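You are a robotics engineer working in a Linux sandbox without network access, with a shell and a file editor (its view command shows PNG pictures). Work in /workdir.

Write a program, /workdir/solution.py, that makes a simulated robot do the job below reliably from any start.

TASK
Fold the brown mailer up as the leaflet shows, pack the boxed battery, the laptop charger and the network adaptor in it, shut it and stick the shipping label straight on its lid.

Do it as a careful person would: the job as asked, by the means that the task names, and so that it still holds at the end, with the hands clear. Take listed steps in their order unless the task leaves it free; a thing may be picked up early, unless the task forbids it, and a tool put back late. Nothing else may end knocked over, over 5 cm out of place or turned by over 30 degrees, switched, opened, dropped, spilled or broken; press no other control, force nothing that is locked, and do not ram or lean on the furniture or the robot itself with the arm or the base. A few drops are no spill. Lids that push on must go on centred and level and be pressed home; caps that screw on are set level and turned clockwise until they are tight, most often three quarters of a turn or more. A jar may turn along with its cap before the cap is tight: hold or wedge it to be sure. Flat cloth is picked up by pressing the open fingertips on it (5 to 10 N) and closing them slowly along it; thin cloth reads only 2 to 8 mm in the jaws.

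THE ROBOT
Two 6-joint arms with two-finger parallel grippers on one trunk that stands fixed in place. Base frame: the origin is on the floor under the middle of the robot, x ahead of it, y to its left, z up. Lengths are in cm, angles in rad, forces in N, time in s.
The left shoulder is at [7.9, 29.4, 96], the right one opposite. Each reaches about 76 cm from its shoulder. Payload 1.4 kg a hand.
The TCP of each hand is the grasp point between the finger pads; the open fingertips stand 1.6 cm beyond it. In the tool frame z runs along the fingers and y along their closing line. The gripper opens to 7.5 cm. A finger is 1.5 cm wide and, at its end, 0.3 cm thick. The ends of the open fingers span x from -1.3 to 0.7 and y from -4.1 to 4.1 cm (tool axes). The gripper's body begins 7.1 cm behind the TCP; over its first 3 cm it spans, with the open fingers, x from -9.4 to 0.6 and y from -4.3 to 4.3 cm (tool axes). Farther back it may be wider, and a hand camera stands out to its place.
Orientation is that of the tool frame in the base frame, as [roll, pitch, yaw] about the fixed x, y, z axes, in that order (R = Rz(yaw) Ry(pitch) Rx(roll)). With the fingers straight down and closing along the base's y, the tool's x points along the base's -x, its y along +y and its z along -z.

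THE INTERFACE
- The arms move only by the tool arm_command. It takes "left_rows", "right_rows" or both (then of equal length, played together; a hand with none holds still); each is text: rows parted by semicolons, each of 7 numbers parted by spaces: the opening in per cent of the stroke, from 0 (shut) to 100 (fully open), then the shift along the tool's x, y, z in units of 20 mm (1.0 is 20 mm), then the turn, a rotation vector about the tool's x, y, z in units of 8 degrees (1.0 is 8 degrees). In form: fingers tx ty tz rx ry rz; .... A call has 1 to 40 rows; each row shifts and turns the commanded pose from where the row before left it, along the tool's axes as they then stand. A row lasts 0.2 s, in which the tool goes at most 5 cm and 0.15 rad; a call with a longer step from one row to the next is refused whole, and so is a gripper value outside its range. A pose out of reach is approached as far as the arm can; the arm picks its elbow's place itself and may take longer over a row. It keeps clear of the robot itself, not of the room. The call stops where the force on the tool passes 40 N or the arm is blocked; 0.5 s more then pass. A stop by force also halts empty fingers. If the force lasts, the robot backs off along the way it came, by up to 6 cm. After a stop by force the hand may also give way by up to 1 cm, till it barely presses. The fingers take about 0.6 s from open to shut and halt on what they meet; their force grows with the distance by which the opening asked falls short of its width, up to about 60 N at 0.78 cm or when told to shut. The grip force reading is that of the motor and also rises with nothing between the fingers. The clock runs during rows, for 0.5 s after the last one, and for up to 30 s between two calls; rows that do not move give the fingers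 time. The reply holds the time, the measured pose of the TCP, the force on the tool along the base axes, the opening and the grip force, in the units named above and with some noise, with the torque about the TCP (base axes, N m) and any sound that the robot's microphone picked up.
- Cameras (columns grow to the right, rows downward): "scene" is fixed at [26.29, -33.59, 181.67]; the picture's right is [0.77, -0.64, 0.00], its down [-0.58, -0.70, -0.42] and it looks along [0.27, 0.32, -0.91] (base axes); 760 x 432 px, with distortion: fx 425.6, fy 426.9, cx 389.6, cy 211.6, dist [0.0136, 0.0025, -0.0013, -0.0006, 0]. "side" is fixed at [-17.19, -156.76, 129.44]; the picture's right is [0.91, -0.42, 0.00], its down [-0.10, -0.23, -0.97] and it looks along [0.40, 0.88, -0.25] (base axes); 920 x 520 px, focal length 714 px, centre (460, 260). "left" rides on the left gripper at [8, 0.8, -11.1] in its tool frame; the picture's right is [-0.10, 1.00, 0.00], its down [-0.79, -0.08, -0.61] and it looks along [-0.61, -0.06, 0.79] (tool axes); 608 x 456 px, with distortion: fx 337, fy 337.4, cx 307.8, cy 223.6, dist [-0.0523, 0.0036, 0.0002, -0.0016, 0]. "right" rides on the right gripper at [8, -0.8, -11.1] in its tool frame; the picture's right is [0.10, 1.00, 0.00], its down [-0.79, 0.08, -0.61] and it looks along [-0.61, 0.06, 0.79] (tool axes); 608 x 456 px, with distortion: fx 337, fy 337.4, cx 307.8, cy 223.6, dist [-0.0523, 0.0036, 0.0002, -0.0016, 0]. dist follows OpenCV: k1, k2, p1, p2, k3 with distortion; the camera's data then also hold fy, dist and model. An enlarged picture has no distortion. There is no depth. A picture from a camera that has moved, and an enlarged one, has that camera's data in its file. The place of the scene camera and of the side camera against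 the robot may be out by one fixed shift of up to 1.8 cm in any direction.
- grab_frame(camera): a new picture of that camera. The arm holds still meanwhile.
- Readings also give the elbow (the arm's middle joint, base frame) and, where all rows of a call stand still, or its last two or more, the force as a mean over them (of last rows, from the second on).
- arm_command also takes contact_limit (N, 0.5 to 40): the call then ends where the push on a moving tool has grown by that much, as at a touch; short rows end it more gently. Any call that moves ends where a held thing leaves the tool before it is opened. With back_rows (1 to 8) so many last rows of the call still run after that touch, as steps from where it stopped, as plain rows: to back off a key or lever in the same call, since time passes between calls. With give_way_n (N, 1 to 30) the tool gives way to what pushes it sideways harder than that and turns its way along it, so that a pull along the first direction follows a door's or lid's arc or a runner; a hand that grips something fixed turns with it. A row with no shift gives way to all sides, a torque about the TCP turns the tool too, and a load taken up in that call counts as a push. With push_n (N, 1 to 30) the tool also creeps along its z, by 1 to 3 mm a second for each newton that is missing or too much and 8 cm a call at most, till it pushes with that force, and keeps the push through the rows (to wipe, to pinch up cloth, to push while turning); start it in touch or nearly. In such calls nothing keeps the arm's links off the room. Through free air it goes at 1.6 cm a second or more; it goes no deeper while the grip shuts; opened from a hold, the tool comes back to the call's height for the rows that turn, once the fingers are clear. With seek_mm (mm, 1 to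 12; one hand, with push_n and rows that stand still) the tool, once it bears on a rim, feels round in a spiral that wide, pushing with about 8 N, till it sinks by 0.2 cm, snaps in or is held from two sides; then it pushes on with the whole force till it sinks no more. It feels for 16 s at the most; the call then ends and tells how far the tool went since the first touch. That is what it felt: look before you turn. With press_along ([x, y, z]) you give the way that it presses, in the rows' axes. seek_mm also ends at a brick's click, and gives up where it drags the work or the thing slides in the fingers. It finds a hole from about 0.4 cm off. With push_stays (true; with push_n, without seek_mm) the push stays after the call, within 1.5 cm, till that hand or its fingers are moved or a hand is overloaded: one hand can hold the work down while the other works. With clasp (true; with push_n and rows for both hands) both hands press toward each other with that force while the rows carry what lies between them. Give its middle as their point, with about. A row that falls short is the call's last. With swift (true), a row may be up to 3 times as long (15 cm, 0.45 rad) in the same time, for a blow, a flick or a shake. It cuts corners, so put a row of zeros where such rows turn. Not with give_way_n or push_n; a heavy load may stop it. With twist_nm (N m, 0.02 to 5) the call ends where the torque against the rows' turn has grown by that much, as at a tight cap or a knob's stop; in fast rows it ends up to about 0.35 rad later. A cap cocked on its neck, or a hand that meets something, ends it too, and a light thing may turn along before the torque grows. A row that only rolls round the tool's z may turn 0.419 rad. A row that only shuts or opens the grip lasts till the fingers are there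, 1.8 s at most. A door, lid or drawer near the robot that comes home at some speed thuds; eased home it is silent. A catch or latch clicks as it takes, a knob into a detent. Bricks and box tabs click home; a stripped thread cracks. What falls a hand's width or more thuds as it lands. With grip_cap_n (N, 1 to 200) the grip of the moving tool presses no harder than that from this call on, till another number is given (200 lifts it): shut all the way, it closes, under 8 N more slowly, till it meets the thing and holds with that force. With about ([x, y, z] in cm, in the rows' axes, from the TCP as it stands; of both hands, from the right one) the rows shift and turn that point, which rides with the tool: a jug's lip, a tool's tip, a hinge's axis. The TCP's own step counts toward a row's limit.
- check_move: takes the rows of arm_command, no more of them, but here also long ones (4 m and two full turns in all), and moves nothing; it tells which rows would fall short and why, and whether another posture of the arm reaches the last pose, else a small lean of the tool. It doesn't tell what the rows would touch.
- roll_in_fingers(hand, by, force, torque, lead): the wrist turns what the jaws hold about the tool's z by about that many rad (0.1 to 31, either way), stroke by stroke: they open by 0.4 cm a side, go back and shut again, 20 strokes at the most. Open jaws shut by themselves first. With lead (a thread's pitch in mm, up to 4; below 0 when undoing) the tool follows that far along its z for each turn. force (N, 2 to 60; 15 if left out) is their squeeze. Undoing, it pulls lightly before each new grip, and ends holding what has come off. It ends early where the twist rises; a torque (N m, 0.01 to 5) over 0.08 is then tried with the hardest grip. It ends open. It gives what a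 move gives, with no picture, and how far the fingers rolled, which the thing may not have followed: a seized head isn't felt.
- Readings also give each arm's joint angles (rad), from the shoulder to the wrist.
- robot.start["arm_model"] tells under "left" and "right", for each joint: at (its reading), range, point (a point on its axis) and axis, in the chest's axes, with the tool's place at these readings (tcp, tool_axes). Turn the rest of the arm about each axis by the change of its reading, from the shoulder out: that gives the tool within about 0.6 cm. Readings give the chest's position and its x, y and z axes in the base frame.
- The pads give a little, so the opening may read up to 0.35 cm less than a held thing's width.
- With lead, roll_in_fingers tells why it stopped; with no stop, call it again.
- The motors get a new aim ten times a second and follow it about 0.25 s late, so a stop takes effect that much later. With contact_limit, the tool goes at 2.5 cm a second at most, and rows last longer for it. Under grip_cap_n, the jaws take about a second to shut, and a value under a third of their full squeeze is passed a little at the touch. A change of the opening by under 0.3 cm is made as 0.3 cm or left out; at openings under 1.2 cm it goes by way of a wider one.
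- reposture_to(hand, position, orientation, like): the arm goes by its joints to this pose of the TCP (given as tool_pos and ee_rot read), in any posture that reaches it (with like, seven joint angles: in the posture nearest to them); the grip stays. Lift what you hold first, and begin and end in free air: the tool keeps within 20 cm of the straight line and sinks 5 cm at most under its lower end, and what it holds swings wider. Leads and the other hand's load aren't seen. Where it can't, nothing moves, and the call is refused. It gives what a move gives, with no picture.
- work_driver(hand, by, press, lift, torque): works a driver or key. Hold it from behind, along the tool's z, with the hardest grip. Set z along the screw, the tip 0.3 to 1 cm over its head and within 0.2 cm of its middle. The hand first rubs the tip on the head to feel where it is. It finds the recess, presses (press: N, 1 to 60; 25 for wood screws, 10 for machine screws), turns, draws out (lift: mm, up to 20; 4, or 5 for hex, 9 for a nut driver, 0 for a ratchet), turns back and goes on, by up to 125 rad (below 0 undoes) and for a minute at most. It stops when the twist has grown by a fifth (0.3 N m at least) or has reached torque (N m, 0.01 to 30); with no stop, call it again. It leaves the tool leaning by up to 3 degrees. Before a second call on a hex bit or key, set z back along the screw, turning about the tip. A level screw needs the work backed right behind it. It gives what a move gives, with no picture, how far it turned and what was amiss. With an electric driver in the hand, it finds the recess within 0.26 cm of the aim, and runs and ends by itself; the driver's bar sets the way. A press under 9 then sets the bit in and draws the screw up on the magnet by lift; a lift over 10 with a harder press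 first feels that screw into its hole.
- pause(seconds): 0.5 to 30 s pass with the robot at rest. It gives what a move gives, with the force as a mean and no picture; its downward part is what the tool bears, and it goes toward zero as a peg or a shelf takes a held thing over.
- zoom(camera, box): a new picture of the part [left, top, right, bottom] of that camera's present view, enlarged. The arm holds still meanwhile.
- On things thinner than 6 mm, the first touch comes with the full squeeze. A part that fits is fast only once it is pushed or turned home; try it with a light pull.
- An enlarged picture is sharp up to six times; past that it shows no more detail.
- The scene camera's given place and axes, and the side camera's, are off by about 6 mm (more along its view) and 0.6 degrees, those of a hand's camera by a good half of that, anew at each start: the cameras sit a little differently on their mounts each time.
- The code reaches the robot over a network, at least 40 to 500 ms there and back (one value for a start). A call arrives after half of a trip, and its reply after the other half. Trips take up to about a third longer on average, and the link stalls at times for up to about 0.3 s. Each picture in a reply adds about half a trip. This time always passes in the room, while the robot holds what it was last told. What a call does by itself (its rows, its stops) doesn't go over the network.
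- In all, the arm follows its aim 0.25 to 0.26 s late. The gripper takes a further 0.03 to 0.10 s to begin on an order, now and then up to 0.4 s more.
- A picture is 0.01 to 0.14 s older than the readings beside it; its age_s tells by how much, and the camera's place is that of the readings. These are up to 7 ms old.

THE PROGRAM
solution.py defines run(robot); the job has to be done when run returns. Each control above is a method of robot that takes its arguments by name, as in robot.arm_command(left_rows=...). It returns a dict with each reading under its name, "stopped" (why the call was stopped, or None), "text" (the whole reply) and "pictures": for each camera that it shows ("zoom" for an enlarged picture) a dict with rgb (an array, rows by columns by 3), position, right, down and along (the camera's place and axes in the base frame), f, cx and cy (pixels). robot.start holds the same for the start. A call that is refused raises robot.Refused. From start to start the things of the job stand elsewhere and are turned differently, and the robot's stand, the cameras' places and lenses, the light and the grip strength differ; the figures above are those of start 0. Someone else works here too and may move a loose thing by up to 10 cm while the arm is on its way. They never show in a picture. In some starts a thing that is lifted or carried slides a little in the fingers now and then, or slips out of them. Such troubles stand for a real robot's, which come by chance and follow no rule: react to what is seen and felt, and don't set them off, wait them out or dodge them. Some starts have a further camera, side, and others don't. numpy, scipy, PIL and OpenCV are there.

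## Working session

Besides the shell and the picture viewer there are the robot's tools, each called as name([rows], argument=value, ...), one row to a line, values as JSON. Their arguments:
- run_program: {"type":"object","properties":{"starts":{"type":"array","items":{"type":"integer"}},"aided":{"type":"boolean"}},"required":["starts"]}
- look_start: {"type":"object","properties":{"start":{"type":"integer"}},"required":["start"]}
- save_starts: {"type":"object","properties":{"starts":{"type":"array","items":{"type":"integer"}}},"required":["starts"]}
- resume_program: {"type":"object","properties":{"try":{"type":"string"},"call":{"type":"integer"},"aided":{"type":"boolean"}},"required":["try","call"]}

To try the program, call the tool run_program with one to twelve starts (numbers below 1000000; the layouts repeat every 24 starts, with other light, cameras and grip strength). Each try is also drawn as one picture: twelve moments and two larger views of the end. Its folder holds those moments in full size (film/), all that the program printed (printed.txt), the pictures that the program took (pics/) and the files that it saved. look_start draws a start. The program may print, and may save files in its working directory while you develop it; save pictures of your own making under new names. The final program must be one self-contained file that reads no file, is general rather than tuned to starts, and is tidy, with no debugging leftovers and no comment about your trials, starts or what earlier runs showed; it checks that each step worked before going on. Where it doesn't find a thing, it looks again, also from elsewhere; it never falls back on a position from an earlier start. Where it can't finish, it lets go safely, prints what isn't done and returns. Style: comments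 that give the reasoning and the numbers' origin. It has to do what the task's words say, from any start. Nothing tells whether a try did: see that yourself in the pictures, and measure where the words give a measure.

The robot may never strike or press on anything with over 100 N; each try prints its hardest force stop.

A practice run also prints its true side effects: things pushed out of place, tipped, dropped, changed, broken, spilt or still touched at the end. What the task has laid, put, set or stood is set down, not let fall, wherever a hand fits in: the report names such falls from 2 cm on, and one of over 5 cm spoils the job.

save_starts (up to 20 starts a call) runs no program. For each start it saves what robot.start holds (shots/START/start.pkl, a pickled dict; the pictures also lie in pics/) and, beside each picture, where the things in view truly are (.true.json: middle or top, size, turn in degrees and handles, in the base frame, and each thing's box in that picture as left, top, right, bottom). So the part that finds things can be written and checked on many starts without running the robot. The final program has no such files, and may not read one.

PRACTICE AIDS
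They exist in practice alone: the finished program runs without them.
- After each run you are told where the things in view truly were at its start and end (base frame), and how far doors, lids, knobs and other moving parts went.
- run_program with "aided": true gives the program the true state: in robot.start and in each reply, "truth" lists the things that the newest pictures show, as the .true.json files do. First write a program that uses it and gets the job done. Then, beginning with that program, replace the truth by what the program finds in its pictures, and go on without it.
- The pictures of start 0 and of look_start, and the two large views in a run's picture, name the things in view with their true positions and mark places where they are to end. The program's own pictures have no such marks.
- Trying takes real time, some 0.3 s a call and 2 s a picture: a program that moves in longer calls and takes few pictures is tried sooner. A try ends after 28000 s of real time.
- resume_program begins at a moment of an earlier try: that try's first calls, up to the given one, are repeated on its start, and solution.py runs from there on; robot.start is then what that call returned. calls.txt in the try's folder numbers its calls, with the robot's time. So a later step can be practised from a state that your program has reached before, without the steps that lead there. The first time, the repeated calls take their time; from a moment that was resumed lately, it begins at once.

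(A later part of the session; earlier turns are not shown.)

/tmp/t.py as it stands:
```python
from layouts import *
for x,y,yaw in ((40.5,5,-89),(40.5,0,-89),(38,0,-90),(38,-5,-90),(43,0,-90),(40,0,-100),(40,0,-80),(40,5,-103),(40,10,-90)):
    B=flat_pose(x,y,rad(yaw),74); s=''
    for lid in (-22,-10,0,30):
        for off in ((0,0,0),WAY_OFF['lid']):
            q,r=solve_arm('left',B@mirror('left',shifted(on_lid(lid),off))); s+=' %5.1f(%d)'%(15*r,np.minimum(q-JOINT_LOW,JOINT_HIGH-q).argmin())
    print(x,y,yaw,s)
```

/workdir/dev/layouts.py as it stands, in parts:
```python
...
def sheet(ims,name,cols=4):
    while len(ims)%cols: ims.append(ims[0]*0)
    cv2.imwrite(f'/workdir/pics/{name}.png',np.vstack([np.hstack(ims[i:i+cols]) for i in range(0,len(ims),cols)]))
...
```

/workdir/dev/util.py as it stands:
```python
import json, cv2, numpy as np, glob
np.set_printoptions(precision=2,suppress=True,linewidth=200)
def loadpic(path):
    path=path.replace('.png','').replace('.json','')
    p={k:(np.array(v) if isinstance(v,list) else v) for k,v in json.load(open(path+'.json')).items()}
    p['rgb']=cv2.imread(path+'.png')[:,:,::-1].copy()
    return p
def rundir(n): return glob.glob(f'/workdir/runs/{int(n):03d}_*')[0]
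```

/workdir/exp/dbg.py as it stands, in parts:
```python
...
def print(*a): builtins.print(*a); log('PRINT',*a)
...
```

```bash
cd /workdir; sed -n 26,56p old/exp/t.py | cut -c1-330; for d in $(ls -d runs/0[6-9]*); do if grep -q "== tuck1\|tuck1" $d/log.txt $d/printed.txt 2>/dev/null; then echo $d; fi; done
```

```text
    p=on(side+' wing',(k*(9.22+4.6),17.9,-.2),a); q=on('lid',(k*6.8,20.0,-.3-gap),a); y=unit(q-p)
    z0=O(k,-60,20,0)[:,2]; z=unit(z0-y*(z0@y)); x=np.cross(y,z); x*=np.sign(x[2])
    return B@pose(frame(z,x),(p+q)/2-z*1.6),B[:3,:3]@(F[side+' wing'][:3,2]*2.3*f+F['lid'][:3,2]*np.interp(l,(0,30),(0,1))),min(100,np.linalg.norm(q-p)/.075)
def guidein(R):
    B,V=box(R); l=ang(R,'lid')
    def near(s):
        T,_,g=guide(B,s,l,80,0,.8); return [(shifted(T,V(SG[s]*d,0,d*.3)),np.zeros(3),g) for d in (8,1.5)]
    both(R,lambda s,k:near(s),10); say(R,B,'left','near')
    both(R,lambda s,k:[guide(B,s,l,82,.5,.6),guide(B,s,l,98,1,.3)],4); say(R,B,'left',98)
    for a in (12,24,36):
        both(R,lambda s,k:[guide(B,s,a,98,1)],4); say(R,B,'left',a); say(R,B,'right',a)
    shot(R,B,'scene',(0,0,8),20)
def tuck(R,side):
    k=SG[side]; o=other(side); B,V=box(R); T=R.aim(side)
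    R.move(side,[T],grip=100); R.move(side,[shifted(T,T[:3,2]*-7)]); say(R,B,side,'out')
    T=rear(B,side,30,3.2,-15)[0]
    R.move(side,[shifted(T,V(k*9,0,6)),shifted(T,V(k*3,0,4)),T],grip=100); say(R,B,side,'on')
    for a in ((36,90,4.9,3.6),(36,105,4.9,4),(38,118,4.8,4.2)):
        T,_,g=wedge(B,side,*a); R.move(side,[(T,V(0,-1,-1.5),g)],speed=4); say(R,B,side,str(a)+wg(R,side))
    T=R.aim(o); R.move(o,[T],grip=100); R.move(o,[shifted(T,T[:3,2]*-7),park(B,-k)]); say(R,B,side,'alone')
    def two(l,p,f):
        F=panel_frames({**UPR,'lid':l})['lid']; q=apply(F,(0,21.68-4.2,-.2)); p=on('flap',(0,21.68+p[1],-.2),{'lid':l,'flap':p[0]}) if p[0]>0 else np.array([0,*p]); d=q-p
        return H(B,(p+q)/2,rot([np.arctan2(d[2],d[1]),0,0])@O(k,-45,0,90)),B[:3,:3]@F[:3,2]*f,np.linalg.norm(d)/.075
    for a in ((48,(118,4.6),3),(58,(116,3.8),4),(66,(111,3.0),5),(76,(-5.1,8.6),6),(84,(-5.4,8.8),7),(90,(-5.5,9),9)):
        R.move(side,[two(*a)],speed=4); say(R,B,side,str(a)+wg(R,side))
    wait(R,3); say(R,B,side,90); T=R.aim(side)
    R.move(side,[T,shifted(T,V(0,0,8)),park(B,k)],speed=8); say(R,B,side,'off')
def tuck1(R): tuck(R,'right'); B,V=box(R); shot(R,B,'scene',(0,0,8),20); wait(R,10); say(R,B,'right','end')
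def run(robot): SHOW[:]=['lid','flap']; steps_run(robot,[pack3,wing1,wing2,guidein,tuck1])
runs/064_start4
runs/065_start4
runs/066_start4
```

```bash
cd /workdir; tail -22 runs/066_start4/log.txt 2>/dev/null | cut -c1-250 || tail -22 runs/066_start4/printed.txt | cut -c1-250; ls runs/114_start0/*.pkl | tail -32 | head -8; dev/py dev/ins.py 640 'RUN' 2>&1 | head -3; cat dev/ins.py
```

```text
== tuck1
out r t=626 [13.4 -2.4 15. ] err [-0.1 -0.1 -0.4] F [ 1.7 -0.   1.5]  | 41.8 1.1 74.3 -94.0 2 | llw=106 l=31 rlw=88 tf=70
on r t=631 [ 0.1 -1.5 14.1] err [ 0.1 -0.   0.1] F [-0.8  0.3 -0.5]  | 41.7 1.1 74.3 -94.0 2 | llw=106 l=31 rlw=88 tf=71
(36, 90, 4.9, 3.6)w6.39 g0 r t=633 [ 0.  -1.4 12.3] err [ 0.  -0.  -0.2] F [ 0.4 -0.9 -0.9]  | 41.7 1.1 74.1 -94.0 0 | llw=106 l=33 rlw=88 tf=98
(36, 105, 4.9, 4)w5.82 g0 r t=634 [ 0.  -1.2 11.7] err [ 0.  -0.3 -0.1] F [-0.5 -0.2 -1.7]  | 41.6 1.1 74.1 -94.0 0 | llw=105 l=34 rlw=88 tf=109
(38, 118, 4.8, 4.2)w5.16 g15 r t=636 [ 0.  -1.2 11.2] err [ 0.  -0.8 -0. ] F [-1.7  1.2 -3.4]  | 41.6 1.1 74.1 -94.0 0 | llw=105 l=38 rlw=88 tf=114
alone r t=641 [ 0.  -1.2 11.2] err [ 0.  -0.8 -0. ] F [-1.7  1.2 -3.4]  | 41.6 1.1 74.1 -94.0 0 | llw=105 l=38 rlw=88 tf=114
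   (left the tool) stopped in row 3 (right hand): the held 
(48, (118, 4.6), 3)w4.92 g1 r t=644 [-0.1 -2.2 10.2] err [-0.1 -1.2 -0.2] F [-2.   1.  -4.8]  | 41.7 1.1 74.1 -95.0 0 | llw=89 l=52 rlw=89 tf=111
(58, (116, 3.8), 4)w4.50 g2 r t=645 [-0.1 -2.4  9.7] err [-0.1 -0.9 -0. ] F [-1.9  0.5 -6.1]  | 41.7 1.1 74.1 -95.0 0 | llw=89 l=58 rlw=89 tf=113
(66, (111, 3.0), 5)w4.50 g3 r t=646 [-0.1 -2.8  8.9] err [-0.1 -1.  -0.3] F [-0.3 -0.8 -5.1]  | 41.7 1.1 74.1 -95.0 0 | llw=89 l=69 rlw=89 tf=106
(76, (-5.1, 8.6), 6)w5.13 g1 r t=647 [ 0.5 -3.5  7.8] err [ 0.5 -0.9 -1. ] F [ 0.7 -1.4 -3.5]  | 41.7 1.1 74.1 -95.0 0 | llw~89 l=87 rlw=89 tf=92
(84, (-5.4, 8.8), 7)w5.10 g0 r t=648 [ 0.5 -3.4  7.8] err [ 0.5 -0.6 -0.7] F [ 0.1 -0.8 -5.4]  | 41.7 1.1 74.1 -95.0 0 | llw~89 l=92 rlw=89 tf=88
(90, (-5.5, 9), 9)w5.37 g0 r t=650 [ 0.3 -3.   8.1] err [ 0.3 -0.1 -0.3] F [-0.6 -0.3 -8.5]  | 41.7 1.1 74.1 -95.0 0 | llw~89 l=92 rlw=89 tf=88
90 r t=653 [ 0.3 -3.   8.1] err [ 0.3 -0.1 -0.3] F [-0.6 -0.4 -8.5]  | 41.7 1.1 74.1 -95.0 0 | llw~89 l=92 rlw=89 tf=88
off r t=658 [22.  -5.1 15.9] err [ 0.  -0.1 -0.1] F [-0.   0.   0.7]  | 41.7 1.1 74.1 -95.0 0 | llw=89 l~92 rlw=89 tf~88
end r t=669 [22.1 -4.7 15.9] err [ 0.  -0.2 -0.1] F [-0.   0.   0.6]  | 41.7 1.1 74.1 -95.0 0 | llw=89 l~92 rlw=89 tf~88
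runs/114_start0/ins_0805.pkl
runs/114_start0/ins_0812.pkl
runs/114_start0/ins_0819.pkl
runs/114_start0/ins_0826.pkl
runs/114_start0/ins_0833.pkl
runs/114_start0/ins_0840.pkl
runs/114_start0/ins_0847.pkl
runs/114_start0/ins_0854.pkl
Traceback (most recent call last):
  File "/workdir/dev/ins.py", line 8, in <module>
    n=max(1,1600//W); n=min(n,len(ims)); ims+=[ims[0]*0]*(-len(ims)%n)
from util import *; import pickle,sys,glob
fs=[f for a in sys.argv[2:] for f in sorted(glob.glob('/workdir/runs/%s'%a))]; W=int(sys.argv[1]); ims=[]
for f in fs:
    d=pickle.load(open(f,'rb'))
    for v in d.get('views',[d.get('view')]):
        if v['cam']=='scene' and 'views' in d and len(d['views'])>1: continue
        im=cv2.imdecode(v['pic']['rgb'],1)[...,::-1]; im=cv2.resize(im,(W,W*3//4),interpolation=cv2.INTER_AREA).copy(); cv2.putText(im,f[-8:-4]+v['cam'][0],(3,14),0,.5,(0,255,255),1); ims.append(im)
n=max(1,1600//W); n=min(n,len(ims)); ims+=[ims[0]*0]*(-len(ims)%n)
cv2.imwrite('/workdir/pics/sheet.png',np.vstack([np.hstack(ims[i:i+n]) for i in range(0,len(ims),n)]))
```

```bash
cd /workdir; ls runs/114_start0/ins_07* runs/114_start2/ins_0[78]* | tr '\n' ' '; dev/py dev/ins.py 520 '114_start0/ins_078*' '114_start0/ins_077*'
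```

```text
runs/114_start0/ins_0708.pkl runs/114_start0/ins_0727.pkl runs/114_start0/ins_0746.pkl runs/114_start0/ins_0776.pkl runs/114_start0/ins_0783.pkl runs/114_start0/ins_0798.pkl runs/114_start2/ins_0701.pkl runs/114_start2/ins_0720.pkl runs/114_start2/ins_0762.pkl runs/114_start2/ins_0781.pkl runs/114_start2/ins_0800.pkl runs/114_start2/ins_0819.pkl runs/114_start2/ins_0850.pkl runs/114_start2/ins_0865.pkl runs/114_start2/ins_0873.pkl runs/114_start2/ins_0880.pkl runs/114_start2/ins_0887.pkl runs/114_start2/ins_0894.pkl 
```

View /workdir/pics/sheet.png

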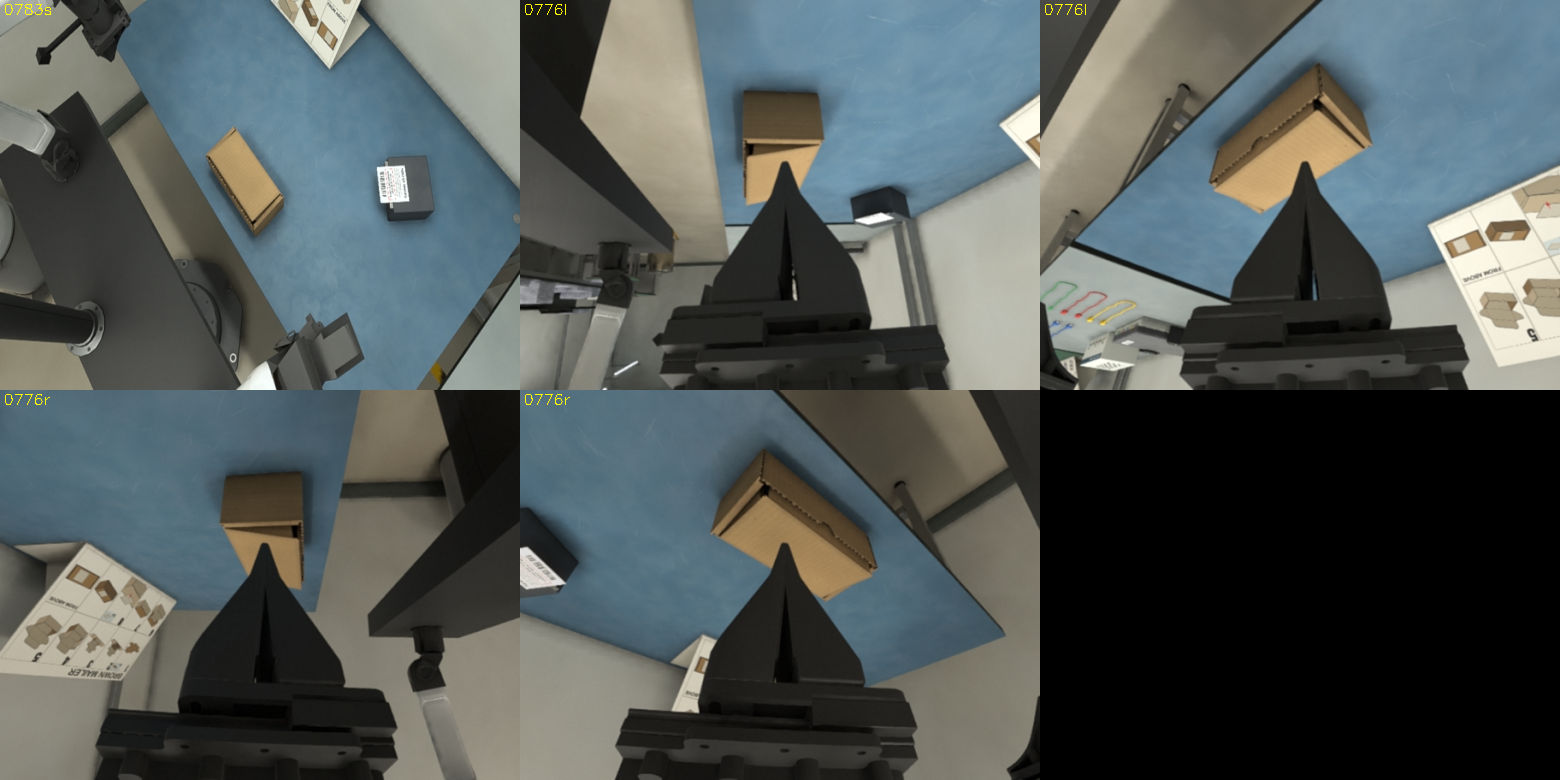

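```bash
cd /workdir; cat src/28_vision.py src/53_items.py
```

```text
# ---------------------------------------------------------------------------
# Pictures
# ---------------------------------------------------------------------------
TABLE_COLOUR = np.array([86, 112, 130], np.float32)


class View:
    """An undistorted picture with its camera's pose T (x right, y down, z along).
    Its maps are +1 where a pixel surely shows that stuff, -1 where it surely doesn't, and 0 where it can't tell."""

    def __init__(self, picture):
        u, _, vt = np.linalg.svd(np.column_stack([picture["right"], picture["down"], picture["along"]]))
        self.T = pose(u @ vt, picture["position"])
        self.f = np.array([picture["f"], picture.get("fy", picture["f"])], float)
        self.c = np.array([picture["cx"], picture["cy"]], float) - 0.5
        rgb = np.asarray(picture["rgb"], np.float32)
        self.size = np.array(rgb.shape[1::-1])
        K = np.array([[self.f[0], 0, self.c[0]], [0, self.f[1], self.c[1]], [0, 0, 1]])
        dist = np.array(picture.get("dist", np.zeros(5)), float)
        maps = cv2.initUndistortRectifyMap(K, dist, None, K, rgb.shape[1::-1], cv2.CV_32FC1)
        rgb = cv2.GaussianBlur(cv2.remap(rgb, *maps, cv2.INTER_LINEAR, borderMode=cv2.BORDER_REPLICATE), (0, 0), 0.7)
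        # The blue table top is the grey card that takes out each camera's brightness and colour cast.
        blue = rgb[..., 2] > 1.25 * rgb[..., 0] + 5
        if blue.mean() > 0.02:
            rgb *= TABLE_COLOUR / np.median(rgb[blue], 0)
        self.bright = rgb.mean(-1)
        # Warmth is +0.2 on cardboard, -0.2 on the table, -0.45 on the battery's blue end and 0 on white and black.
        warm = (rgb[..., 0] - rgb[..., 2]) / (rgb[..., 0] + rgb[..., 2] + 20)
        grey = (0.105 - abs(warm)) / 0.045
        white = np.minimum(grey, (self.bright - 110) / 30)
        stuff = {"card": warm / 0.16, "table": (0.11 - abs(warm + 0.21)) / 0.05, "white": white,
                 "battery": np.maximum(white, (-0.31 - warm) / 0.05), "dark": np.minimum(grey, (125 - self.bright) / 30)}
        self.maps = {name: np.clip(m, -1, 1) for name, m in stuff.items()}
        self.clear = np.ones_like(warm)

    def project(self, points, T=None):
        P = apply(inv(self.T if T is None else T), points)
        return P[..., :2] / np.maximum(P[..., 2:], 0.5) * self.f + self.c

    def rays(self, pixels):
        n = (pixels - self.c) / self.f
        return np.column_stack([n, np.ones(len(n))]) @ self.T[:3, :3].T

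    def scale(self, point):
        """Pixels to a centimetre at that point."""
        return self.f[0] / max(apply(inv(self.T), point)[2], 5.0)

    def hide(self, balls):
        for (*centre, radius), depth in zip(balls, apply(inv(self.T), balls[:, :3])[:, 2]):
            if depth > radius + 2:
                u, v = np.clip(self.project(centre), -4000, 4000)
                cv2.circle(self.clear, (round(u), round(v)), math.ceil(radius * self.f[0] / depth), 0, -1)

    def read(self, image, pixels):
        """An image's values at some pixels; 0 outside of the picture and where the robot is in the way."""
        pixels = np.float32(np.atleast_2d(pixels[..., 0])), np.float32(np.atleast_2d(pixels[..., 1]))
        return cv2.remap(image, *pixels, cv2.INTER_LINEAR) * cv2.remap(self.clear, *pixels, cv2.INTER_NEAREST)

    def plan(self, stuff, z, centre, half, fineness):
        """A map laid on the level z, seen from above: rows run along x and columns along y."""
        steps = np.arange(-round(half * fineness), round(half * fineness) + 1) / fineness
        grid = np.stack(np.broadcast_arrays(centre[0] + steps[:, None], centre[1] + steps, z), -1)
        return self.read(self.maps[stuff], self.project(grid))

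    def outline(self, parts):
        """Points where the parts stand out against their background: each one's part, its place on that part,
        its pixel and the outward direction there."""
        index = np.concatenate([np.full(len(slab.rims), i) for i, (slab, _) in enumerate(parts)])
        local = np.vstack([slab.rims for slab, _ in parts])
        pixels = self.project(np.vstack([apply(T, slab.rims) for slab, T in parts]))
        along = self.project(np.vstack([apply(T, slab.rims + 0.05 * np.tile(slab.along, (2, 1))) for slab, T in parts]))
        middles = self.project(np.array([apply(T, slab.corners.mean(0)) for slab, T in parts]))
        out = (along - pixels)[:, ::-1] * (1, -1)
        out *= (np.sign((out * (pixels - middles[index])).sum(1)) / (np.linalg.norm(out, axis=1) + 1e-9))[:, None]
        keep = np.flatnonzero(self.read(self.clear, pixels)[0] > 0.9)
        for beyond in (0.3, 4):
            keep = keep[np.isinf(first_hit(self.T[:3, 3], self.rays(pixels[keep] + out[keep] * beyond), planes_of(parts)))]
        return index[keep], local[keep], pixels[keep], out[keep]

    def sightings(self, parts, stuff, reach):
        """The outline, with each pixel moved to the nearest place (within reach, cm) where the stuff truly ends."""
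        index, local, pixels, out = self.outline(parts)
        if not len(index):
            return index, local, pixels, out
        n = math.ceil(reach * self.scale(parts[0][1][:3, 3])) + 5
        steps = np.arange(-n, n + 1)
        lines = self.read(self.maps[stuff], pixels[:, None] + out[:, None] * steps[:, None])
        windows = np.lib.stride_tricks.sliding_window_view(lines, 10, axis=1)
        ends = ((windows[..., 4] > 0) & (windows[..., 5] <= 0)
                & (windows[..., :5].max(-1) > 0.5) & (windows[..., 5:].min(-1) < -0.5))
        offsets = steps[4:-5] + windows[..., 4] / np.maximum(windows[..., 4] - windows[..., 5], 1e-6)
        offset = np.take_along_axis(offsets, np.where(ends, abs(offsets), 1e9).argmin(1)[:, None], 1)
        keep = ends.any(1)
        return index[keep], local[keep], (pixels + out * offset)[keep], out[keep]

    def misfit(self, sightings, parts, T=None):
        """By how many centimetres the parts miss the sightings."""
        index, local, pixels, out = sightings
        frames = np.array([F for _, F in parts])[index]
        points = np.einsum("nij,nj->ni", frames[:, :3, :3], local) + frames[:, :3, 3]
        return ((self.project(points, T) - pixels) * out).sum(1) / self.scale(parts[0][1][:3, 3])

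    def agreement(self, parts, stuff, within=0.2):
        """How many points of the parts' outline the picture confirms, and which share of those in view that is."""
        good = (abs(self.misfit(self.sightings(parts, stuff, within), parts)) < within).sum()
        return good, good / max(len(self.outline(parts)[0]), 1)


def fit_outline(views, model, stuff, x, sigma, reaches, prior=None):
    """Fit the numbers x that place the parts model(x), looking ever more closely for their outline."""
    x, sigma = np.array(x, float), np.array(sigma, float)
    prior = x if prior is None else prior
    for reach in reaches:
        seen = [view.sightings(model(x), stuff, reach) for view in views]

        def residuals(y):
            parts = model(y)
            return np.concatenate([view.misfit(s, parts) for view, s in zip(views, seen)])

        x, spread = adjust(residuals, x, prior, sigma, reach / 5)
    return x, spread


def search(view, patterns, z, centre, half, yaws, fineness):
    """The level pose, within a square, at which patterns fit best, and how well (up to 1).
    A pattern is a stuff with the outlines that it fills; a border 1 cm wide round them has to be free of it."""
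    r = math.ceil((max(np.linalg.norm(o, axis=1).max() for _, outlines in patterns for o in outlines) + 1.5) * fineness)
    plans = [view.plan(stuff, z, centre, half + r / fineness, fineness) for stuff, _ in patterns]
    disc = cv2.getStructuringElement(cv2.MORPH_ELLIPSE, (2 * math.ceil(fineness) + 1,) * 2)
    best = (-np.inf, None)
    for yaw in yaws:
        score = 0
        for plan, (_, outlines) in zip(plans, patterns):
            inside = np.zeros((2 * r + 1, 2 * r + 1), np.float32)
            for outline in outlines:
                corners = outline @ rot(UP * yaw)[:2, :2].T * fineness + r
                cv2.fillConvexPoly(inside, np.int32(corners[:, ::-1] * 16), 1, shift=4)
            border = cv2.dilate(inside, disc) - inside
            score = score + cv2.matchTemplate(plan, inside / inside.sum() - border / border.sum(), cv2.TM_CCORR)
        _, top, _, (j, i) = cv2.minMaxLoc(score / 2 / len(patterns))
        if top > best[0]:
            x, y = np.asarray(centre[:2]) + (np.array([i, j]) - (len(score) - 1) / 2) / fineness
            best = (top, (x, y, yaw))
    return np.array(best[1]), best[0]


# ---------------------------------------------------------------------------
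# Handling the battery, the charger and the adaptor
# ---------------------------------------------------------------------------
GRIP_FORCE = 20  # enough for their weight, and gentle on the battery's carton
# The hand's camera sees the whole of an item from here (given in the frame of the grasp).
OVER_GRASP = pose(p=(4, 0, -12))


class Floor:
    """How far each point of the table lies from some parts and balls, seen from above."""

    def __init__(self, cell, parts, balls=()):
        self.table, free = cell.table, np.ones((280, 280), np.uint8)
        for slab, T in parts:
            cv2.fillConvexPoly(free, cv2.convexHull(self.pixels(apply(T, slab.corners))), 0)
        for ball in balls:
            cv2.circle(free, self.pixels(ball).tolist(), math.ceil(2 * ball[3]), 0, -1)
        self.map = cv2.distanceTransform(free, cv2.DIST_L2, 5) / 2

    @staticmethod
    def pixels(points):
        return np.int32(np.clip(np.round((points[..., :2] + (0, 70)) * 2), 0, 279))

    def gap(self, points):
        u, v = self.pixels(points).T
        return float(self.map[v, u].min())

    def inside(self, points):
        """How far points lie from the table's edge."""
        x0, x1, y0, y1 = self.table
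        return min((points[..., :2] - (x0, y0)).min(), ((x1, y1) - points[..., :2]).min())


def rim_of(parts):
    return np.vstack([apply(T, slab.rim) for slab, T in parts])


def other_items(cell, name):
    return [part for other, T in cell.items.items() if other != name for part in item_parts(other, T)]


def same_way_round(T, like):
    return T if T[:3, 0] @ like[:3, 0] > 0 else T @ flat_pose(0, 0, math.pi)


def locate(cell, name):
    """Look for an item where it was, and else all over the table."""
    if name in cell.items:
        last = cell.items.pop(name)
        view = cell.look_down(square_round(last, 22))
        mask_known(cell, view)
        T = find_item(view, name, last[:2, 3], 13)
        if T is not None:
            cell.items[name] = same_way_round(T, last)
            return
    if cell.pinching:
        unpinch(cell)
    look_for(cell, lambda: name in cell.items, lambda view: survey(cell, view, [name]))
    if name not in cell.items:
        raise Trouble("the %s is nowhere to be seen" % name)


def grasps(name):
    """Across the item's middle, with the fingertips 0.7 cm above its underside; a slight lean is best."""
    return [(flat_pose(0, 0, turn) @ tool((0, 0, 0.7), (-lean, 0, 90)), abs(lean - 15) * 0.02)
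            for lean in range(-10, 41, 10) for turn in (0, math.pi)]


def wide_enough(name):
    return min(100, (ITEM_SIZES[name][1] + 2.4) / STROKE)


def pick_options(cell, name, T):
    """(margin, side, grasp) for the ways in which an item that lies at T can be picked up."""
    options = []
    for side in SIDES:
        rate = cell.rater(side, wide_enough(name), [name])
        for G, cost in grasps(name):
            margin = rate([T @ G, shifted(T @ G, UP * 3), T @ G @ OVER_GRASP])
            if margin > 0.6:
                options.append((min(margin, 2.5) - cost, side, G))
    return sorted(options, key=lambda option: -option[0])


def trailing(side, point, way, turn):
    """Shut fingertips at a point, on their way over the table. As far as the reach allows they trail the wrist,
    which is 25.6 cm from them: ahead of it they would dig in."""
    out = (point - SHOULDER[side]) * (1, 1, 0)
    wrist = out + 8 * way
    back = (out - wrist * min(1, 47 / np.linalg.norm(wrist))) / 25.6
    down = math.sqrt(max(1 - back @ back, 0.2))
    return tool(point, frame(back - UP * down, -out) @ rot(UP * rad(turn)))


def nudge(cell, name):
    """Push an item that can't be grasped where it lies a little way toward a place where it can."""
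    T, (length, width, _) = cell.items[name], ITEM_SIZES[name]
    floor, best = Floor(cell, cell.fixtures() + mailer_parts(cell.B, cell.angles)), (0.3, None)
    for heading in np.radians(np.arange(0, 360, 30)):
        way = rot(UP * heading) @ X
        behind = 1 / max(abs(way[0]) / length * 2, abs(way[1]) / width * 2)
        after = T @ pose(p=way * 6)
        rim = rim_of(item_parts(name, after))
        if floor.inside(rim) < 2 or floor.gap(rim) < 1:
            continue
        points = apply(T, [UP * 0.6 - way * (behind + 2.5), UP * 0.6 + way * (6 - behind)])
        nearer = min(np.linalg.norm((T[:3, 3] - s)[:2]) for s in SHOULDER.values()) \
            - min(np.linalg.norm((after[:3, 3] - s)[:2]) for s in SHOULDER.values())
        worth = 0.1 * nearer + max([option[0] for option in pick_options(cell, name, after)], default=0)
        for side, turn in itertools.product(SIDES, (0, 90, -90)):
            poses = [trailing(side, point, T[:3, :3] @ way / 2, turn) for point in points]
            margin = cell.rater(side, 0, [name])([shifted(poses[0], UP * 4), *poses])
            if margin > 0.5 and min(margin, 1.5) + worth > best[0]:
                best = (min(margin, 1.5) + worth, side, poses)
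    if best[1] is None:
        raise Trouble("the %s is out of reach" % name)
    _, side, (start, end) = best
    cell.go(side, shifted(start, UP * 4), 0)
    cell.arms.move(side, [start, end, end, blend(end, start, 0.4), shifted(blend(end, start, 0.4), UP * 4)], 5)
    cell.go_home(side)


def pick_up(cell, name, side, G):
    """Grasp and lift an item, after a last look from close by."""
    arms, last = cell.arms, cell.items[name]
    cell.go(side, last @ G @ OVER_GRASP, wide_enough(name))
    T = find_item(cell.look_from(side), name, last[:2, 3], 4)
    if T is None or np.linalg.norm(same_way_round(T, last) - last) > 2.5:
        raise Trouble("the %s is not where it was" % name)
    cell.items[name] = same_way_round(T, last)
    T = cell.items[name] @ G
    arms.move(side, [T @ pose(p=-UP * 3)], 10)
    push = arms.settle(side)
    arms.move(side, [(T, push)], 6)
    arms.set_opening(side, 0, 7, grip_cap_n=GRIP_FORCE)
    say(Hand(cell, side), "grip " + name)
    if min(abs(arms.width(side) + 0.15 - size) for size in ITEM_SIZES[name][1:]) > 0.5:
        raise Trouble("the %s is not between the fingers" % name)
    cell.holding = side
    del cell.items[name]
    arms.move(side, [shifted(T, UP * 2.8)], 6, carrying=True)


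def as_load(name, G):
    return placed(inv(G), np.column_stack([rim_of(item_parts(name, pose()))[::2],
                                           np.full(len(ITEM_SLABS[name].rim[::2]), ITEM_SIZES[name][2] / 2)]))


def let_go(cell, side, opening):
    cell.holding = None
    cell.arms.set_opening(side, opening)
    cell.arms.move(side, [shifted(cell.arms.aim[side], UP * 9)], 7)


def put_aside(cell, name, busy, wanted):
    """Move an item to a handy place off the busy floor and, if that can be, off the floor that will be wanted."""
    T, options = cell.items[name], pick_options(cell, name, cell.items[name])
    if not options:
        return nudge(cell, name)
    taken = Floor(cell, cell.fixtures() + other_items(cell, name))
    spots = []
    for x, y, yaw in itertools.product(range(24, 62, 3), range(-57, 58, 3), np.radians((0, 45, 90, 135))):
        spot = flat_pose(x, y, yaw, TABLE_Z)
        rim = rim_of(item_parts(name, spot))
        room = min(busy.gap(rim), taken.gap(rim) - 1.5, busy.inside(rim))
        if room > 2:
            spots.append((min(room, 4) + min(wanted.gap(rim), 2) - 0.05 * np.linalg.norm(spot - T), spot))
    for _, spot in sorted(spots, key=lambda spot: -spot[0])[:150]:
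        # It has to be easy to pick up again.
        if max([option[0] for option in pick_options(cell, name, spot)], default=0) < 1.8:
            continue
        for (_, side, G), goal in itertools.product(options[:8], (spot, spot @ flat_pose(0, 0, math.pi))):
            if cell.rater(side, wide_enough(name), [name])([goal @ G, shifted(goal @ G, UP * 9)]) > 1:
                pick_up(cell, name, side, G)
                cell.go(side, shifted(goal @ G, UP * 2.8), margin=1.8, speed=14, load=as_load(name, G))
                cell.arms.move(side, [goal @ G] * 2, 5, carrying=True)
                let_go(cell, side, wide_enough(name))
                cell.items[name] = goal
                return cell.go_home(side)
    raise Trouble("there is no place for the %s" % name)
```

```bash
cd /workdir; cat src/45_survey.py; sed -n 1,210p src/10_geom.py | grep -E "^def |^class |^[A-Z_]+ =|\"\"\"" | cut -c1-170
```

```text
# ---------------------------------------------------------------------------
# Finding the things, and calibrating the cameras and arms on the flat blank
# ---------------------------------------------------------------------------
TABLE_MIDDLE = (50.0, 0.0)
ITEM_STUFF = {"battery": "battery", "charger": "dark", "adaptor": "white"}


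def corners_of(parts):
    return np.vstack([apply(T, slab.corners) for slab, T in parts])


def blank_parts(x):
    return mailer_parts(flat_pose(*x, TABLE_Z), {})


def square_round(T, half):
    return T[:3, 3] + np.array([(-1, -1, 0), (1, -1, 0), (1, 1, 0), (-1, 1, 0)]) * half


def level(T):
    return np.array([T[0, 3], T[1, 3], yaw_of(T)])


def cover(view, parts):
    """Leave out of a picture what is explained already."""
    for slab, T in parts:
        hull = cv2.convexHull(np.int32(np.clip(view.project(apply(T, slab.corners)), -4000, 4000)))
        for stuff in ("white", "battery", "dark"):
            cv2.fillConvexPoly(view.maps[stuff], hull, -1)
            cv2.polylines(view.maps[stuff], [hull], True, -1, math.ceil(view.scale(T[:3, 3])))


def patches(mask, least):
    """Row and column of each pixel in the patches that have so many pixels or more."""
    _, labels, stats, _ = cv2.connectedComponentsWithStats(np.uint8(mask))
    return np.argwhere(mask & (stats[:, cv2.CC_STAT_AREA] >= least)[labels])


def find_table(cell, view):
    blue = cv2.morphologyEx(np.uint8(view.plan("table", TABLE_Z, TABLE_MIDDLE, 75, 3) > 0), cv2.MORPH_OPEN, np.ones((5, 5)))
    points = patches(blue > 0, 1500) / 3 - 75 + TABLE_MIDDLE
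    if not len(points):
        raise Trouble("the table is not in view")
    (x0, y0), (x1, y1) = np.percentile(points, (0.3, 99.7), axis=0)
    cell.table = (x0, x1, y0, y1)
    # The standing leaflet is the one large white patch; all that it hides counts as taken.
    x, y = np.mgrid[-150:151, -150:151] / 2 + np.reshape(TABLE_MIDDLE, (2, 1, 1))
    white = (view.plan("white", TABLE_Z, TABLE_MIDDLE, 75, 2) > 0) & (x > x0 + 15) & (x < x1) & (y > y0 + 3) & (y < y1 - 3)
    white = cv2.morphologyEx(np.uint8(white), cv2.MORPH_CLOSE, np.ones((2, 2)))
    points = patches(white > 0, 700) / 2 - 75 + TABLE_MIDDLE
    cell.leaflet = []
    if len(points):
        hull = cv2.convexHull(np.float32(points))
        outline = next(o for o in (cv2.approxPolyDP(hull, e, True) for e in (0.7, 1.5, 3, 9)) if len(o) <= 12)
        cell.leaflet = [(Slab(outline[:, 0], 30), pose(p=UP * (TABLE_Z + 15)))]


def find_blank(view):
    pattern = [("card", [slab.outline for slab in SLABS.values()])]
    x, _ = search(view, pattern, TABLE_Z, TABLE_MIDDLE, 40, np.radians(np.arange(0, 360, 4)), 1.5)
    x, _ = fit_outline([view], blank_parts, "card", x, (2, 2, 0.1), (2.5, 1.2, 0.6))
    return flat_pose(*x, TABLE_Z) if view.agreement(blank_parts(x), "card", 0.6)[0] > 70 else None


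def find_label(view, centre=TABLE_MIDDLE, half=55):
    """The white square that juts out from the dark feeder."""
    beside = [np.array([(s * 4.2, -1), (s * 6, -1), (s * 6, 10.4), (s * 4.2, 10.4)]) for s in (1, -1)]
    behind = np.array([(-6, 4.2), (6, 4.2), (6, 10.4), (-6, 10.4)])
    x, score = search(view, [("white", [LABEL.outline]), ("dark", beside + [behind])], LABEL_Z, centre, half,
                      np.radians(np.arange(0, 360, 6)), 2)

    def model(y):
        return [(LABEL, flat_pose(*y, LABEL_Z))]

    x, _ = fit_outline([view], model, "white", x, (1, 1, 0.1), (0.9, 0.5, 0.4))
    return flat_pose(*x, LABEL_Z) if score > 0.3 and view.agreement(model(x), "white", 0.35)[0] > 18 else None


def find_item(view, name, centre=TABLE_MIDDLE, half=55, z=TABLE_Z):
    stuff, slab = ITEM_STUFF[name], ITEM_SLABS[name]
    x, score = search(view, [(stuff, [slab.outline])], z + ITEM_SIZES[name][2] * 0.7, centre, half,
                      np.radians(np.arange(0, 180, 6)), 3)

    def model(y):
        return item_parts(name, flat_pose(*y, z))

    x, _ = fit_outline([view], model, stuff, x, (1, 1, 0.15), (1.0, 0.6, 0.5))
    good, share = view.agreement(model(x), stuff, 0.4)
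    return flat_pose(*x, z) if score > 0.45 and share > 0.45 and good > len(slab.rim) * 0.4 else None


def mask_known(cell, view):
    """Leave out all that could be taken for an item."""
    x0, x1, y0, y1 = cell.table
    top = view.project([(x0, y0, TABLE_Z), (x1, y0, TABLE_Z), (x1, y1, TABLE_Z), (x0, y1, TABLE_Z)])
    off_table = cv2.fillConvexPoly(np.ones_like(view.clear), np.int32(top), 0) > 0
    for stuff in ITEM_STUFF.values():
        view.maps[stuff][off_table] = -1
    cover(view, [(Slab(slab.outline, 0.1), pose(p=UP * TABLE_Z)) for slab, _ in cell.leaflet] + feeder_parts(cell.label))
    cover(view, [part for name, T in cell.items.items() for part in item_parts(name, T)])
    cover(view, [(block(19, 9.5, 2), cell.B @ pose(p=UP * 3))] if cell.packed else [])


def survey(cell, view, names):
    """Note where a picture of the table shows the named items."""
    mask_known(cell, view)
    for name in names:
        # A half hidden battery would pass for the adaptor.
        if name not in cell.items and (name != "adaptor" or "battery" in [*cell.items, *cell.packed]):
            T = find_item(view, name)
            if T is not None:
                cell.items[name] = T
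                cover(view, item_parts(name, T))


def look_for(cell, found, examine):
    """Go over the table, as a whole and by halves, moving the arms about until they hide nothing."""
    for y in (36, 18, 50, 27):
        for side in sorted(SIDES, key=lambda s: -abs(cell.arms.aim[s][1, 3])):
            cell.go(side, home_pose(side, y), speed=25)
        for middle in (None, 30, -30):
            examine(cell.look_down(middle and square_round(pose(p=(48, middle, TABLE_Z)), 30)))
            if found():
                return


def look_round(cell):
    def missing():
        return ["blank"] * (cell.B is None) + ["label"] * (cell.label is None) + [n for n in ITEM_SIZES if n not in cell.items]

    def examine(view):
        if cell.B is None and view.whole:
            find_table(cell, view)
            cell.B = find_blank(view)
        if cell.label is None:
            cell.label = find_label(view)
        if cell.label is not None:
            survey(cell, view, ITEM_SIZES)

    cell.B, cell.items, cell.label = None, {}, None
    look_for(cell, lambda: not missing(), examine)
    if missing():
        raise Trouble("not found: " + ", ".join(missing()))


def calibration_poses(cell, side, count):
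    """Hand poses that look at the blank from near by and differ in every joint as much as they can."""
    gap, found, rng = cell.clearance(side, 0), [], cell.rng
    for _ in range(4000):
        turn = rng.uniform(-2.2, 2.2)
        R = frame([rng.uniform(-0.7, 1.0), rng.uniform(-1.0, 1.0), -1], [-math.cos(turn), -math.sin(turn), 0])
        sight = R @ unit([-0.45, 0, 0.89])  # the middle of what the fingers leave free of the picture
        target = apply(cell.B, (rng.uniform(-8, 8), rng.uniform(0, 12), 0))
        T = pose(R, target - sight * rng.uniform(26, 40) - R @ (8, 0, -11.1))
        q, room = solve_arm(side, T)
        if sight[2] < -0.65 and room > 0.2 and gap(q) > 6:
            found.append(q)
        if len(found) == 120:
            break
    if len(found) < count:
        raise Trouble("the %s hand can't look at the blank" % side)
    chosen = [found[0]]
    while len(chosen) < count:
        chosen.append(found[cdist(found, chosen).min(1).argmax()])
    tour = [solve_arm(side, cell.arms.aim[side])[0]]
    while chosen:
        tour.append(chosen.pop(cdist([tour[-1]], chosen, "chebyshev").argmin()))
    return [chain(side, q)[-1] for q in tour[1:]]


def sight_blank(view, B):
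    """The blank's outline in a picture whose camera may be several degrees off; None if it doesn't show well."""
    def model(x):
        return mailer_parts(shifted(about(view.T[:3, 3], x[:3]), x[3:]) @ B, {})

    x, _ = fit_outline([view], model, "card", np.zeros(6), [rad(4)] * 3 + [1.5] * 3, (5, 4, 3, 2, 1, 0.5, 0.3))
    good, share = view.agreement(model(x), "card")
    return view.sightings(model(x), "card", 0.25) if good > 45 and share > 0.4 else None


def calibrate(cell):
    """The blank is a large flat target of known shape that all three cameras see. Fitting every picture of it
    at once ties both arms and the scene camera to each other and to the table top."""
    def from_above():
        view = cell.look_down(corners_of(mailer_parts(cell.B, {})))
        return "scene", view, sight_blank(view, cell.B)

    shots = [from_above()]
    for side in SIDES:
        for T in calibration_poses(cell, side, 8):
            cell.go(side, T, 0, margin=4, speed=25)
            view = cell.look_from(side)
            shots.append((side, view, sight_blank(view, cell.B)))
        cell.go_home(side)
    shots.append(from_above())
    shots = [shot for shot in shots if shot[2] is not None]
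    taken = [shot[0] for shot in shots]
    if taken.count("scene") < 2 or min(map(taken.count, SIDES)) < 5:
        raise Trouble("the blank did not show well enough to calibrate")

    def residuals(x):
        parts, cal = blank_parts(x[:3]), {"left": Calibration("left", x[9:26]), "right": Calibration("right", x[26:])}
        return np.concatenate([view.misfit(seen, parts, cell.overhead_pose(view.given, x[3:9]) if camera == "scene"
                                           else cal[camera].camera_pose(view.reading, view.given))
                               for camera, view, seen in shots])

    x = prior = np.concatenate([level(cell.B), np.zeros(40)])
    sigma = np.concatenate([(5, 5, 0.2), [rad(0.5)] * 3, [0.9] * 3, Calibration.SPREAD, Calibration.SPREAD])
    for scale in (3, 0.5, 0.15, 0.08):
        x, _ = adjust(residuals, x, prior, sigma, scale, 2)
    # If someone has moved the blank meanwhile, no one place of it fits all the pictures.
    errors = np.split(abs(residuals(x)), np.cumsum([len(seen[0]) for _, _, seen in shots])[:-1])
    if max(map(np.median, errors)) > 0.25:
        raise Trouble("the pictures of the blank don't agree")
    cell.B, cell.overhead_error = flat_pose(*x[:3], TABLE_Z), x[3:9]
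    cell.arms.calibrate("left", Calibration("left", x[9:26]))
    cell.arms.calibrate("right", Calibration("right", x[26:]))
    return errors
SIDES = ("left", "right")
OTHER = {"left": "right", "right": "left"}
UP = np.array([0.0, 0.0, 1.0])
class Trouble(Exception):
    """A step could not be done, or did not work."""
def unit(v):
def rot(vector):
def rotvec(R):
def pose(R=None, p=(0, 0, 0)):
def flat_pose(x, y, yaw, z=0.0):
def yaw_of(T):
def inv(T):
def apply(T, points):
def shifted(T, d):
def about(point, turn):
    """The motion that turns everything about a point, by a rotation vector."""
def blend(A, B, t):
def wrap(a):
def between(t, knots, rows):
    """Rows of numbers, given at some knots, interpolated at t."""
def frame(z, x):
    """Tool axes with the fingers along z and the tool's x as near to x as that allows."""
def cheapest_route(nodes, weights, passable):
    """A* from the first node to the second through any of the others; legs are only checked when they matter."""
def adjust(residuals, x, prior, sigma, scale, rounds=3):
    """Robust Gauss-Newton fit with Gaussian priors; gives the values and their standard deviations."""
class Slab:
    """A convex outline in its own x-y plane, as thick above that plane as below it.
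    Everything on the table is modelled as parts: pairs of a slab and its pose."""
def block(length, width, height):
def planes_of(parts):
def gaps(balls, planes):
    """How far each ball (x, y, z, radius) stays from the nearest of some parts."""
def first_hit(origin, rays, planes):
    """At which multiple of its length each ray first meets a part."""
SHOULDER = {"left": np.array([6.0, 30.0, 96.0]), "right": np.array([6.0, -30.0, 96.0])}
LINKS = np.array([[0, 0, 0], [2.0, 0, 0], [0, 0, 26.4], [-6.0, 0, 24.5], [0, 0, 7.4], [0, 0, 0]])
JOINT_AXES = np.array([[0, 0, 1], [0, 1, 0], [0, 1, 0], [0, 1, 0], [1, 0, 0], [0, 0, 1]], float)
WRIST_TO_TCP = np.array([4.4, 0.0, 16.63])
JOINT_LOW = np.array([-2.58, -1.536, 0.035, -1.536, -1.536, -2.059])
JOINT_HIGH = np.array([2.58, 2.059, 3.054, 1.536, 1.536, 2.059])
def joints_of(reply, side):
def chain(side, q):
    """The frames of the six links and, last, of the tool."""
def solve_arm(side, T):
    """Elbow-up joint angles for a tool pose, and how much room (rad) the tightest joint has left."""
```

```bash
cd /workdir; sed -n 128,185p src/10_geom.py; grep -n "" runs/114_start0/calls.txt | sed -n 528,545p | cut -c1-80; ls runs/114_start0/pics | tail -5; ls runs/114_start0/pics | wc -l; cat dev/sheet.py; cat dev/util.py | cut -c1-200
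```

```text
        self.outline, half = hull.points[hull.vertices], thickness / 2
        sides = np.resize(np.insert(hull.equations, 2, 0, axis=1), (12, 4))
        self.planes = np.vstack([sides, [[0, 0, 1, -half], [0, 0, -1, -half]]])
        self.corners = np.array([(*p, z) for z in (-half, half) for p in self.outline])
        rim, along = [], []
        for a, b in zip(self.outline, np.roll(self.outline, -1, 0)):
            n = math.ceil(np.linalg.norm(b - a) / 0.7)
            rim += [(*(a + (b - a) * (i + 0.5) / n), 0) for i in range(n)]
            along += [(*unit(b - a), 0)] * n
        self.rim, self.along = np.array(rim), np.array(along)
        self.rims = np.vstack([self.rim - UP * half, self.rim + UP * half])


def block(length, width, height):
    return Slab(np.array([(-1, -1), (1, -1), (1, 1), (-1, 1)]) * (length / 2, width / 2), height)


def planes_of(parts):
    return np.array([slab.planes @ inv(T) for slab, T in parts], np.float32)


def gaps(balls, planes):
    """How far each ball (x, y, z, radius) stays from the nearest of some parts."""
    heights = planes[..., :3] @ balls[:, :3].T.astype(np.float32) + planes[..., 3:]
    beside, above = np.maximum(heights[:, :12].max(1), 0), np.maximum(heights[:, 12:].max(1), 0)
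    return np.hypot(beside, above).min(0) - balls[:, 3]


def first_hit(origin, rays, planes):
    """At which multiple of its length each ray first meets a part."""
    rate = planes[..., :3] @ rays.T.astype(np.float32) + np.float32(1e-9)
    t = -(planes[..., :3] @ np.float32(origin) + planes[..., 3])[..., None] / rate
    enter, leave = np.where(rate < 0, t, 0).max(1), np.where(rate > 0, t, np.inf).min(1)
    return np.where(enter < leave, enter, np.inf).min(0)


# ---------------------------------------------------------------------------
# Arm kinematics: robot.start["arm_model"] turned back to zero readings. The
# left arm's joints 1, 5 and 6 count the other way round; here both arms use
# the right arm's signs, and joint 5 is counted from its middle.
# ---------------------------------------------------------------------------
SHOULDER = {"left": np.array([6.0, 30.0, 96.0]), "right": np.array([6.0, -30.0, 96.0])}
LINKS = np.array([[0, 0, 0], [2.0, 0, 0], [0, 0, 26.4], [-6.0, 0, 24.5], [0, 0, 7.4], [0, 0, 0]])
JOINT_AXES = np.array([[0, 0, 1], [0, 1, 0], [0, 1, 0], [0, 1, 0], [1, 0, 0], [0, 0, 1]], float)
WRIST_TO_TCP = np.array([4.4, 0.0, 16.63])
JOINT_LOW = np.array([-2.58, -1.536, 0.035, -1.536, -1.536, -2.059])
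JOINT_HIGH = np.array([2.58, 2.059, 3.054, 1.536, 1.536, 2.059])


def joints_of(reply, side):
    q = reply[side + "_joint angles"]
    s = 1 if side == "right" else -1
    return np.array([s * q[0], q[1], q[3], q[4], s * (q[5] - math.pi / 2), s * q[6]])


def chain(side, q):
    """The frames of the six links and, last, of the tool."""
    T, frames = pose(p=SHOULDER[side]), []
528:528 1079.5 s arm_command
529:529 1080.6 s pause
530:530 1080.7 s zoom
531:531 1085.1 s arm_command
532:532 1086.2 s pause
533:533 1086.3 s grab_frame
534:534 1088.2 s arm_command
535:535 1089.2 s arm_command
536:536 1090.6 s arm_command
537:537 1091.8 s arm_command
538:538 1098.2 s arm_command
539:539 1099.2 s arm_command
540:540 1101.4 s arm_command
541:541 1106.1 s arm_command
542:542 1106.2 s zoom
543:543 1106.4 s zoom
544:544 1110.8 s arm_command
545:545 1111.9 s pause
956_left.png
960_right.json
960_right.png
963_right.json
963_right.png
380
import sys; sys.path.insert(0,'/workdir/dev')
from util import *
import os
# usage: sheet.py run pattern cols width [first last]
d=rundir(sys.argv[1]); fs=sorted(glob.glob(d+'/pics/*'+sys.argv[2]+'.png'),key=lambda f:int(os.path.basename(f).split('_')[0])); cols=int(sys.argv[3]); w=int(sys.argv[4])
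fs=[f for f in fs if not os.path.basename(f).startswith('000')]
if len(sys.argv)>5: fs=eval('fs['+sys.argv[5]+']') if ':' in sys.argv[5] else [fs[int(i)] for i in sys.argv[5].split(',')]
ims=[]
for f in fs:
    im=cv2.imread(f); im=cv2.resize(im,(w,int(w*im.shape[0]/im.shape[1])),interpolation=cv2.INTER_AREA); cv2.putText(im,os.path.basename(f)[:-4],(3,14),0,.5,(0,255,255),1); ims.append(im)
h=max(i.shape[0] for i in ims); ims=[np.pad(i,((0,h-i.shape[0]),(0,0),(0,0))) for i in ims]
while len(ims)%cols: ims.append(ims[0]*0)
cv2.imwrite('/workdir/pics/sheet.png',np.vstack([np.hstack(ims[i:i+cols]) for i in range(0,len(ims),cols)]))
import json, cv2, numpy as np, glob
np.set_printoptions(precision=2,suppress=True,linewidth=200)
def loadpic(path):
    path=path.replace('.png','').replace('.json','')
    p={k:(np.array(v) if isinstance(v,list) else v) for k,v in json.load(open(path+'.json')).items()}
    p['rgb']=cv2.imread(path+'.png')[:,:,::-1].copy()
    return p
def rundir(n): return glob.glob(f'/workdir/runs/{int(n):03d}_*')[0]
```

```bash
cd /workdir; ls runs/114_start0/pics | grep -E "^(5[3-9]|6[0-4])[0-9]?_.*png" | tr '\n' ' '; python3 - <<'E'
import cv2,numpy as np,glob
d='/workdir/runs/114_start0/pics/'
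import os
fs=[f for f in sorted(glob.glob(d+'*_left.png')) if 530<int(os.path.basename(f).split('_')[0])<620]
print(fs)
ims=[cv2.putText(cv2.resize(cv2.imread(f),(400,300),interpolation=cv2.INTER_AREA),os.path.basename(f),(3,14),0,.5,(0,255,255),1) for f in fs]
while len(ims)%4: ims.append(ims[0]*0)
cv2.imwrite('/workdir/pics/sheet.png',np.vstack([np.hstack(ims[i:i+4]) for i in range(0,len(ims),4)]))
E
```

```text
539_zoom.png 542_right.png 545_right.png 556_zoom.png 559_right.png 562_right.png 568_zoom.png 571_left.png 574_left.png 578_right.png 581_right.png 584_zoom.png 587_left.png 597_zoom.png 598_zoom.png 601_left.png 610_zoom.png 611_zoom.png 614_left.png 624_zoom.png 625_zoom.png 628_left.png 640_left.png 645_left.png 647_zoom.png 649_zoom.png ['/workdir/runs/114_start0/pics/571_left.png', '/workdir/runs/114_start0/pics/574_left.png', '/workdir/runs/114_start0/pics/587_left.png', '/workdir/runs/114_start0/pics/601_left.png', '/workdir/runs/114_start0/pics/614_left.png']
```

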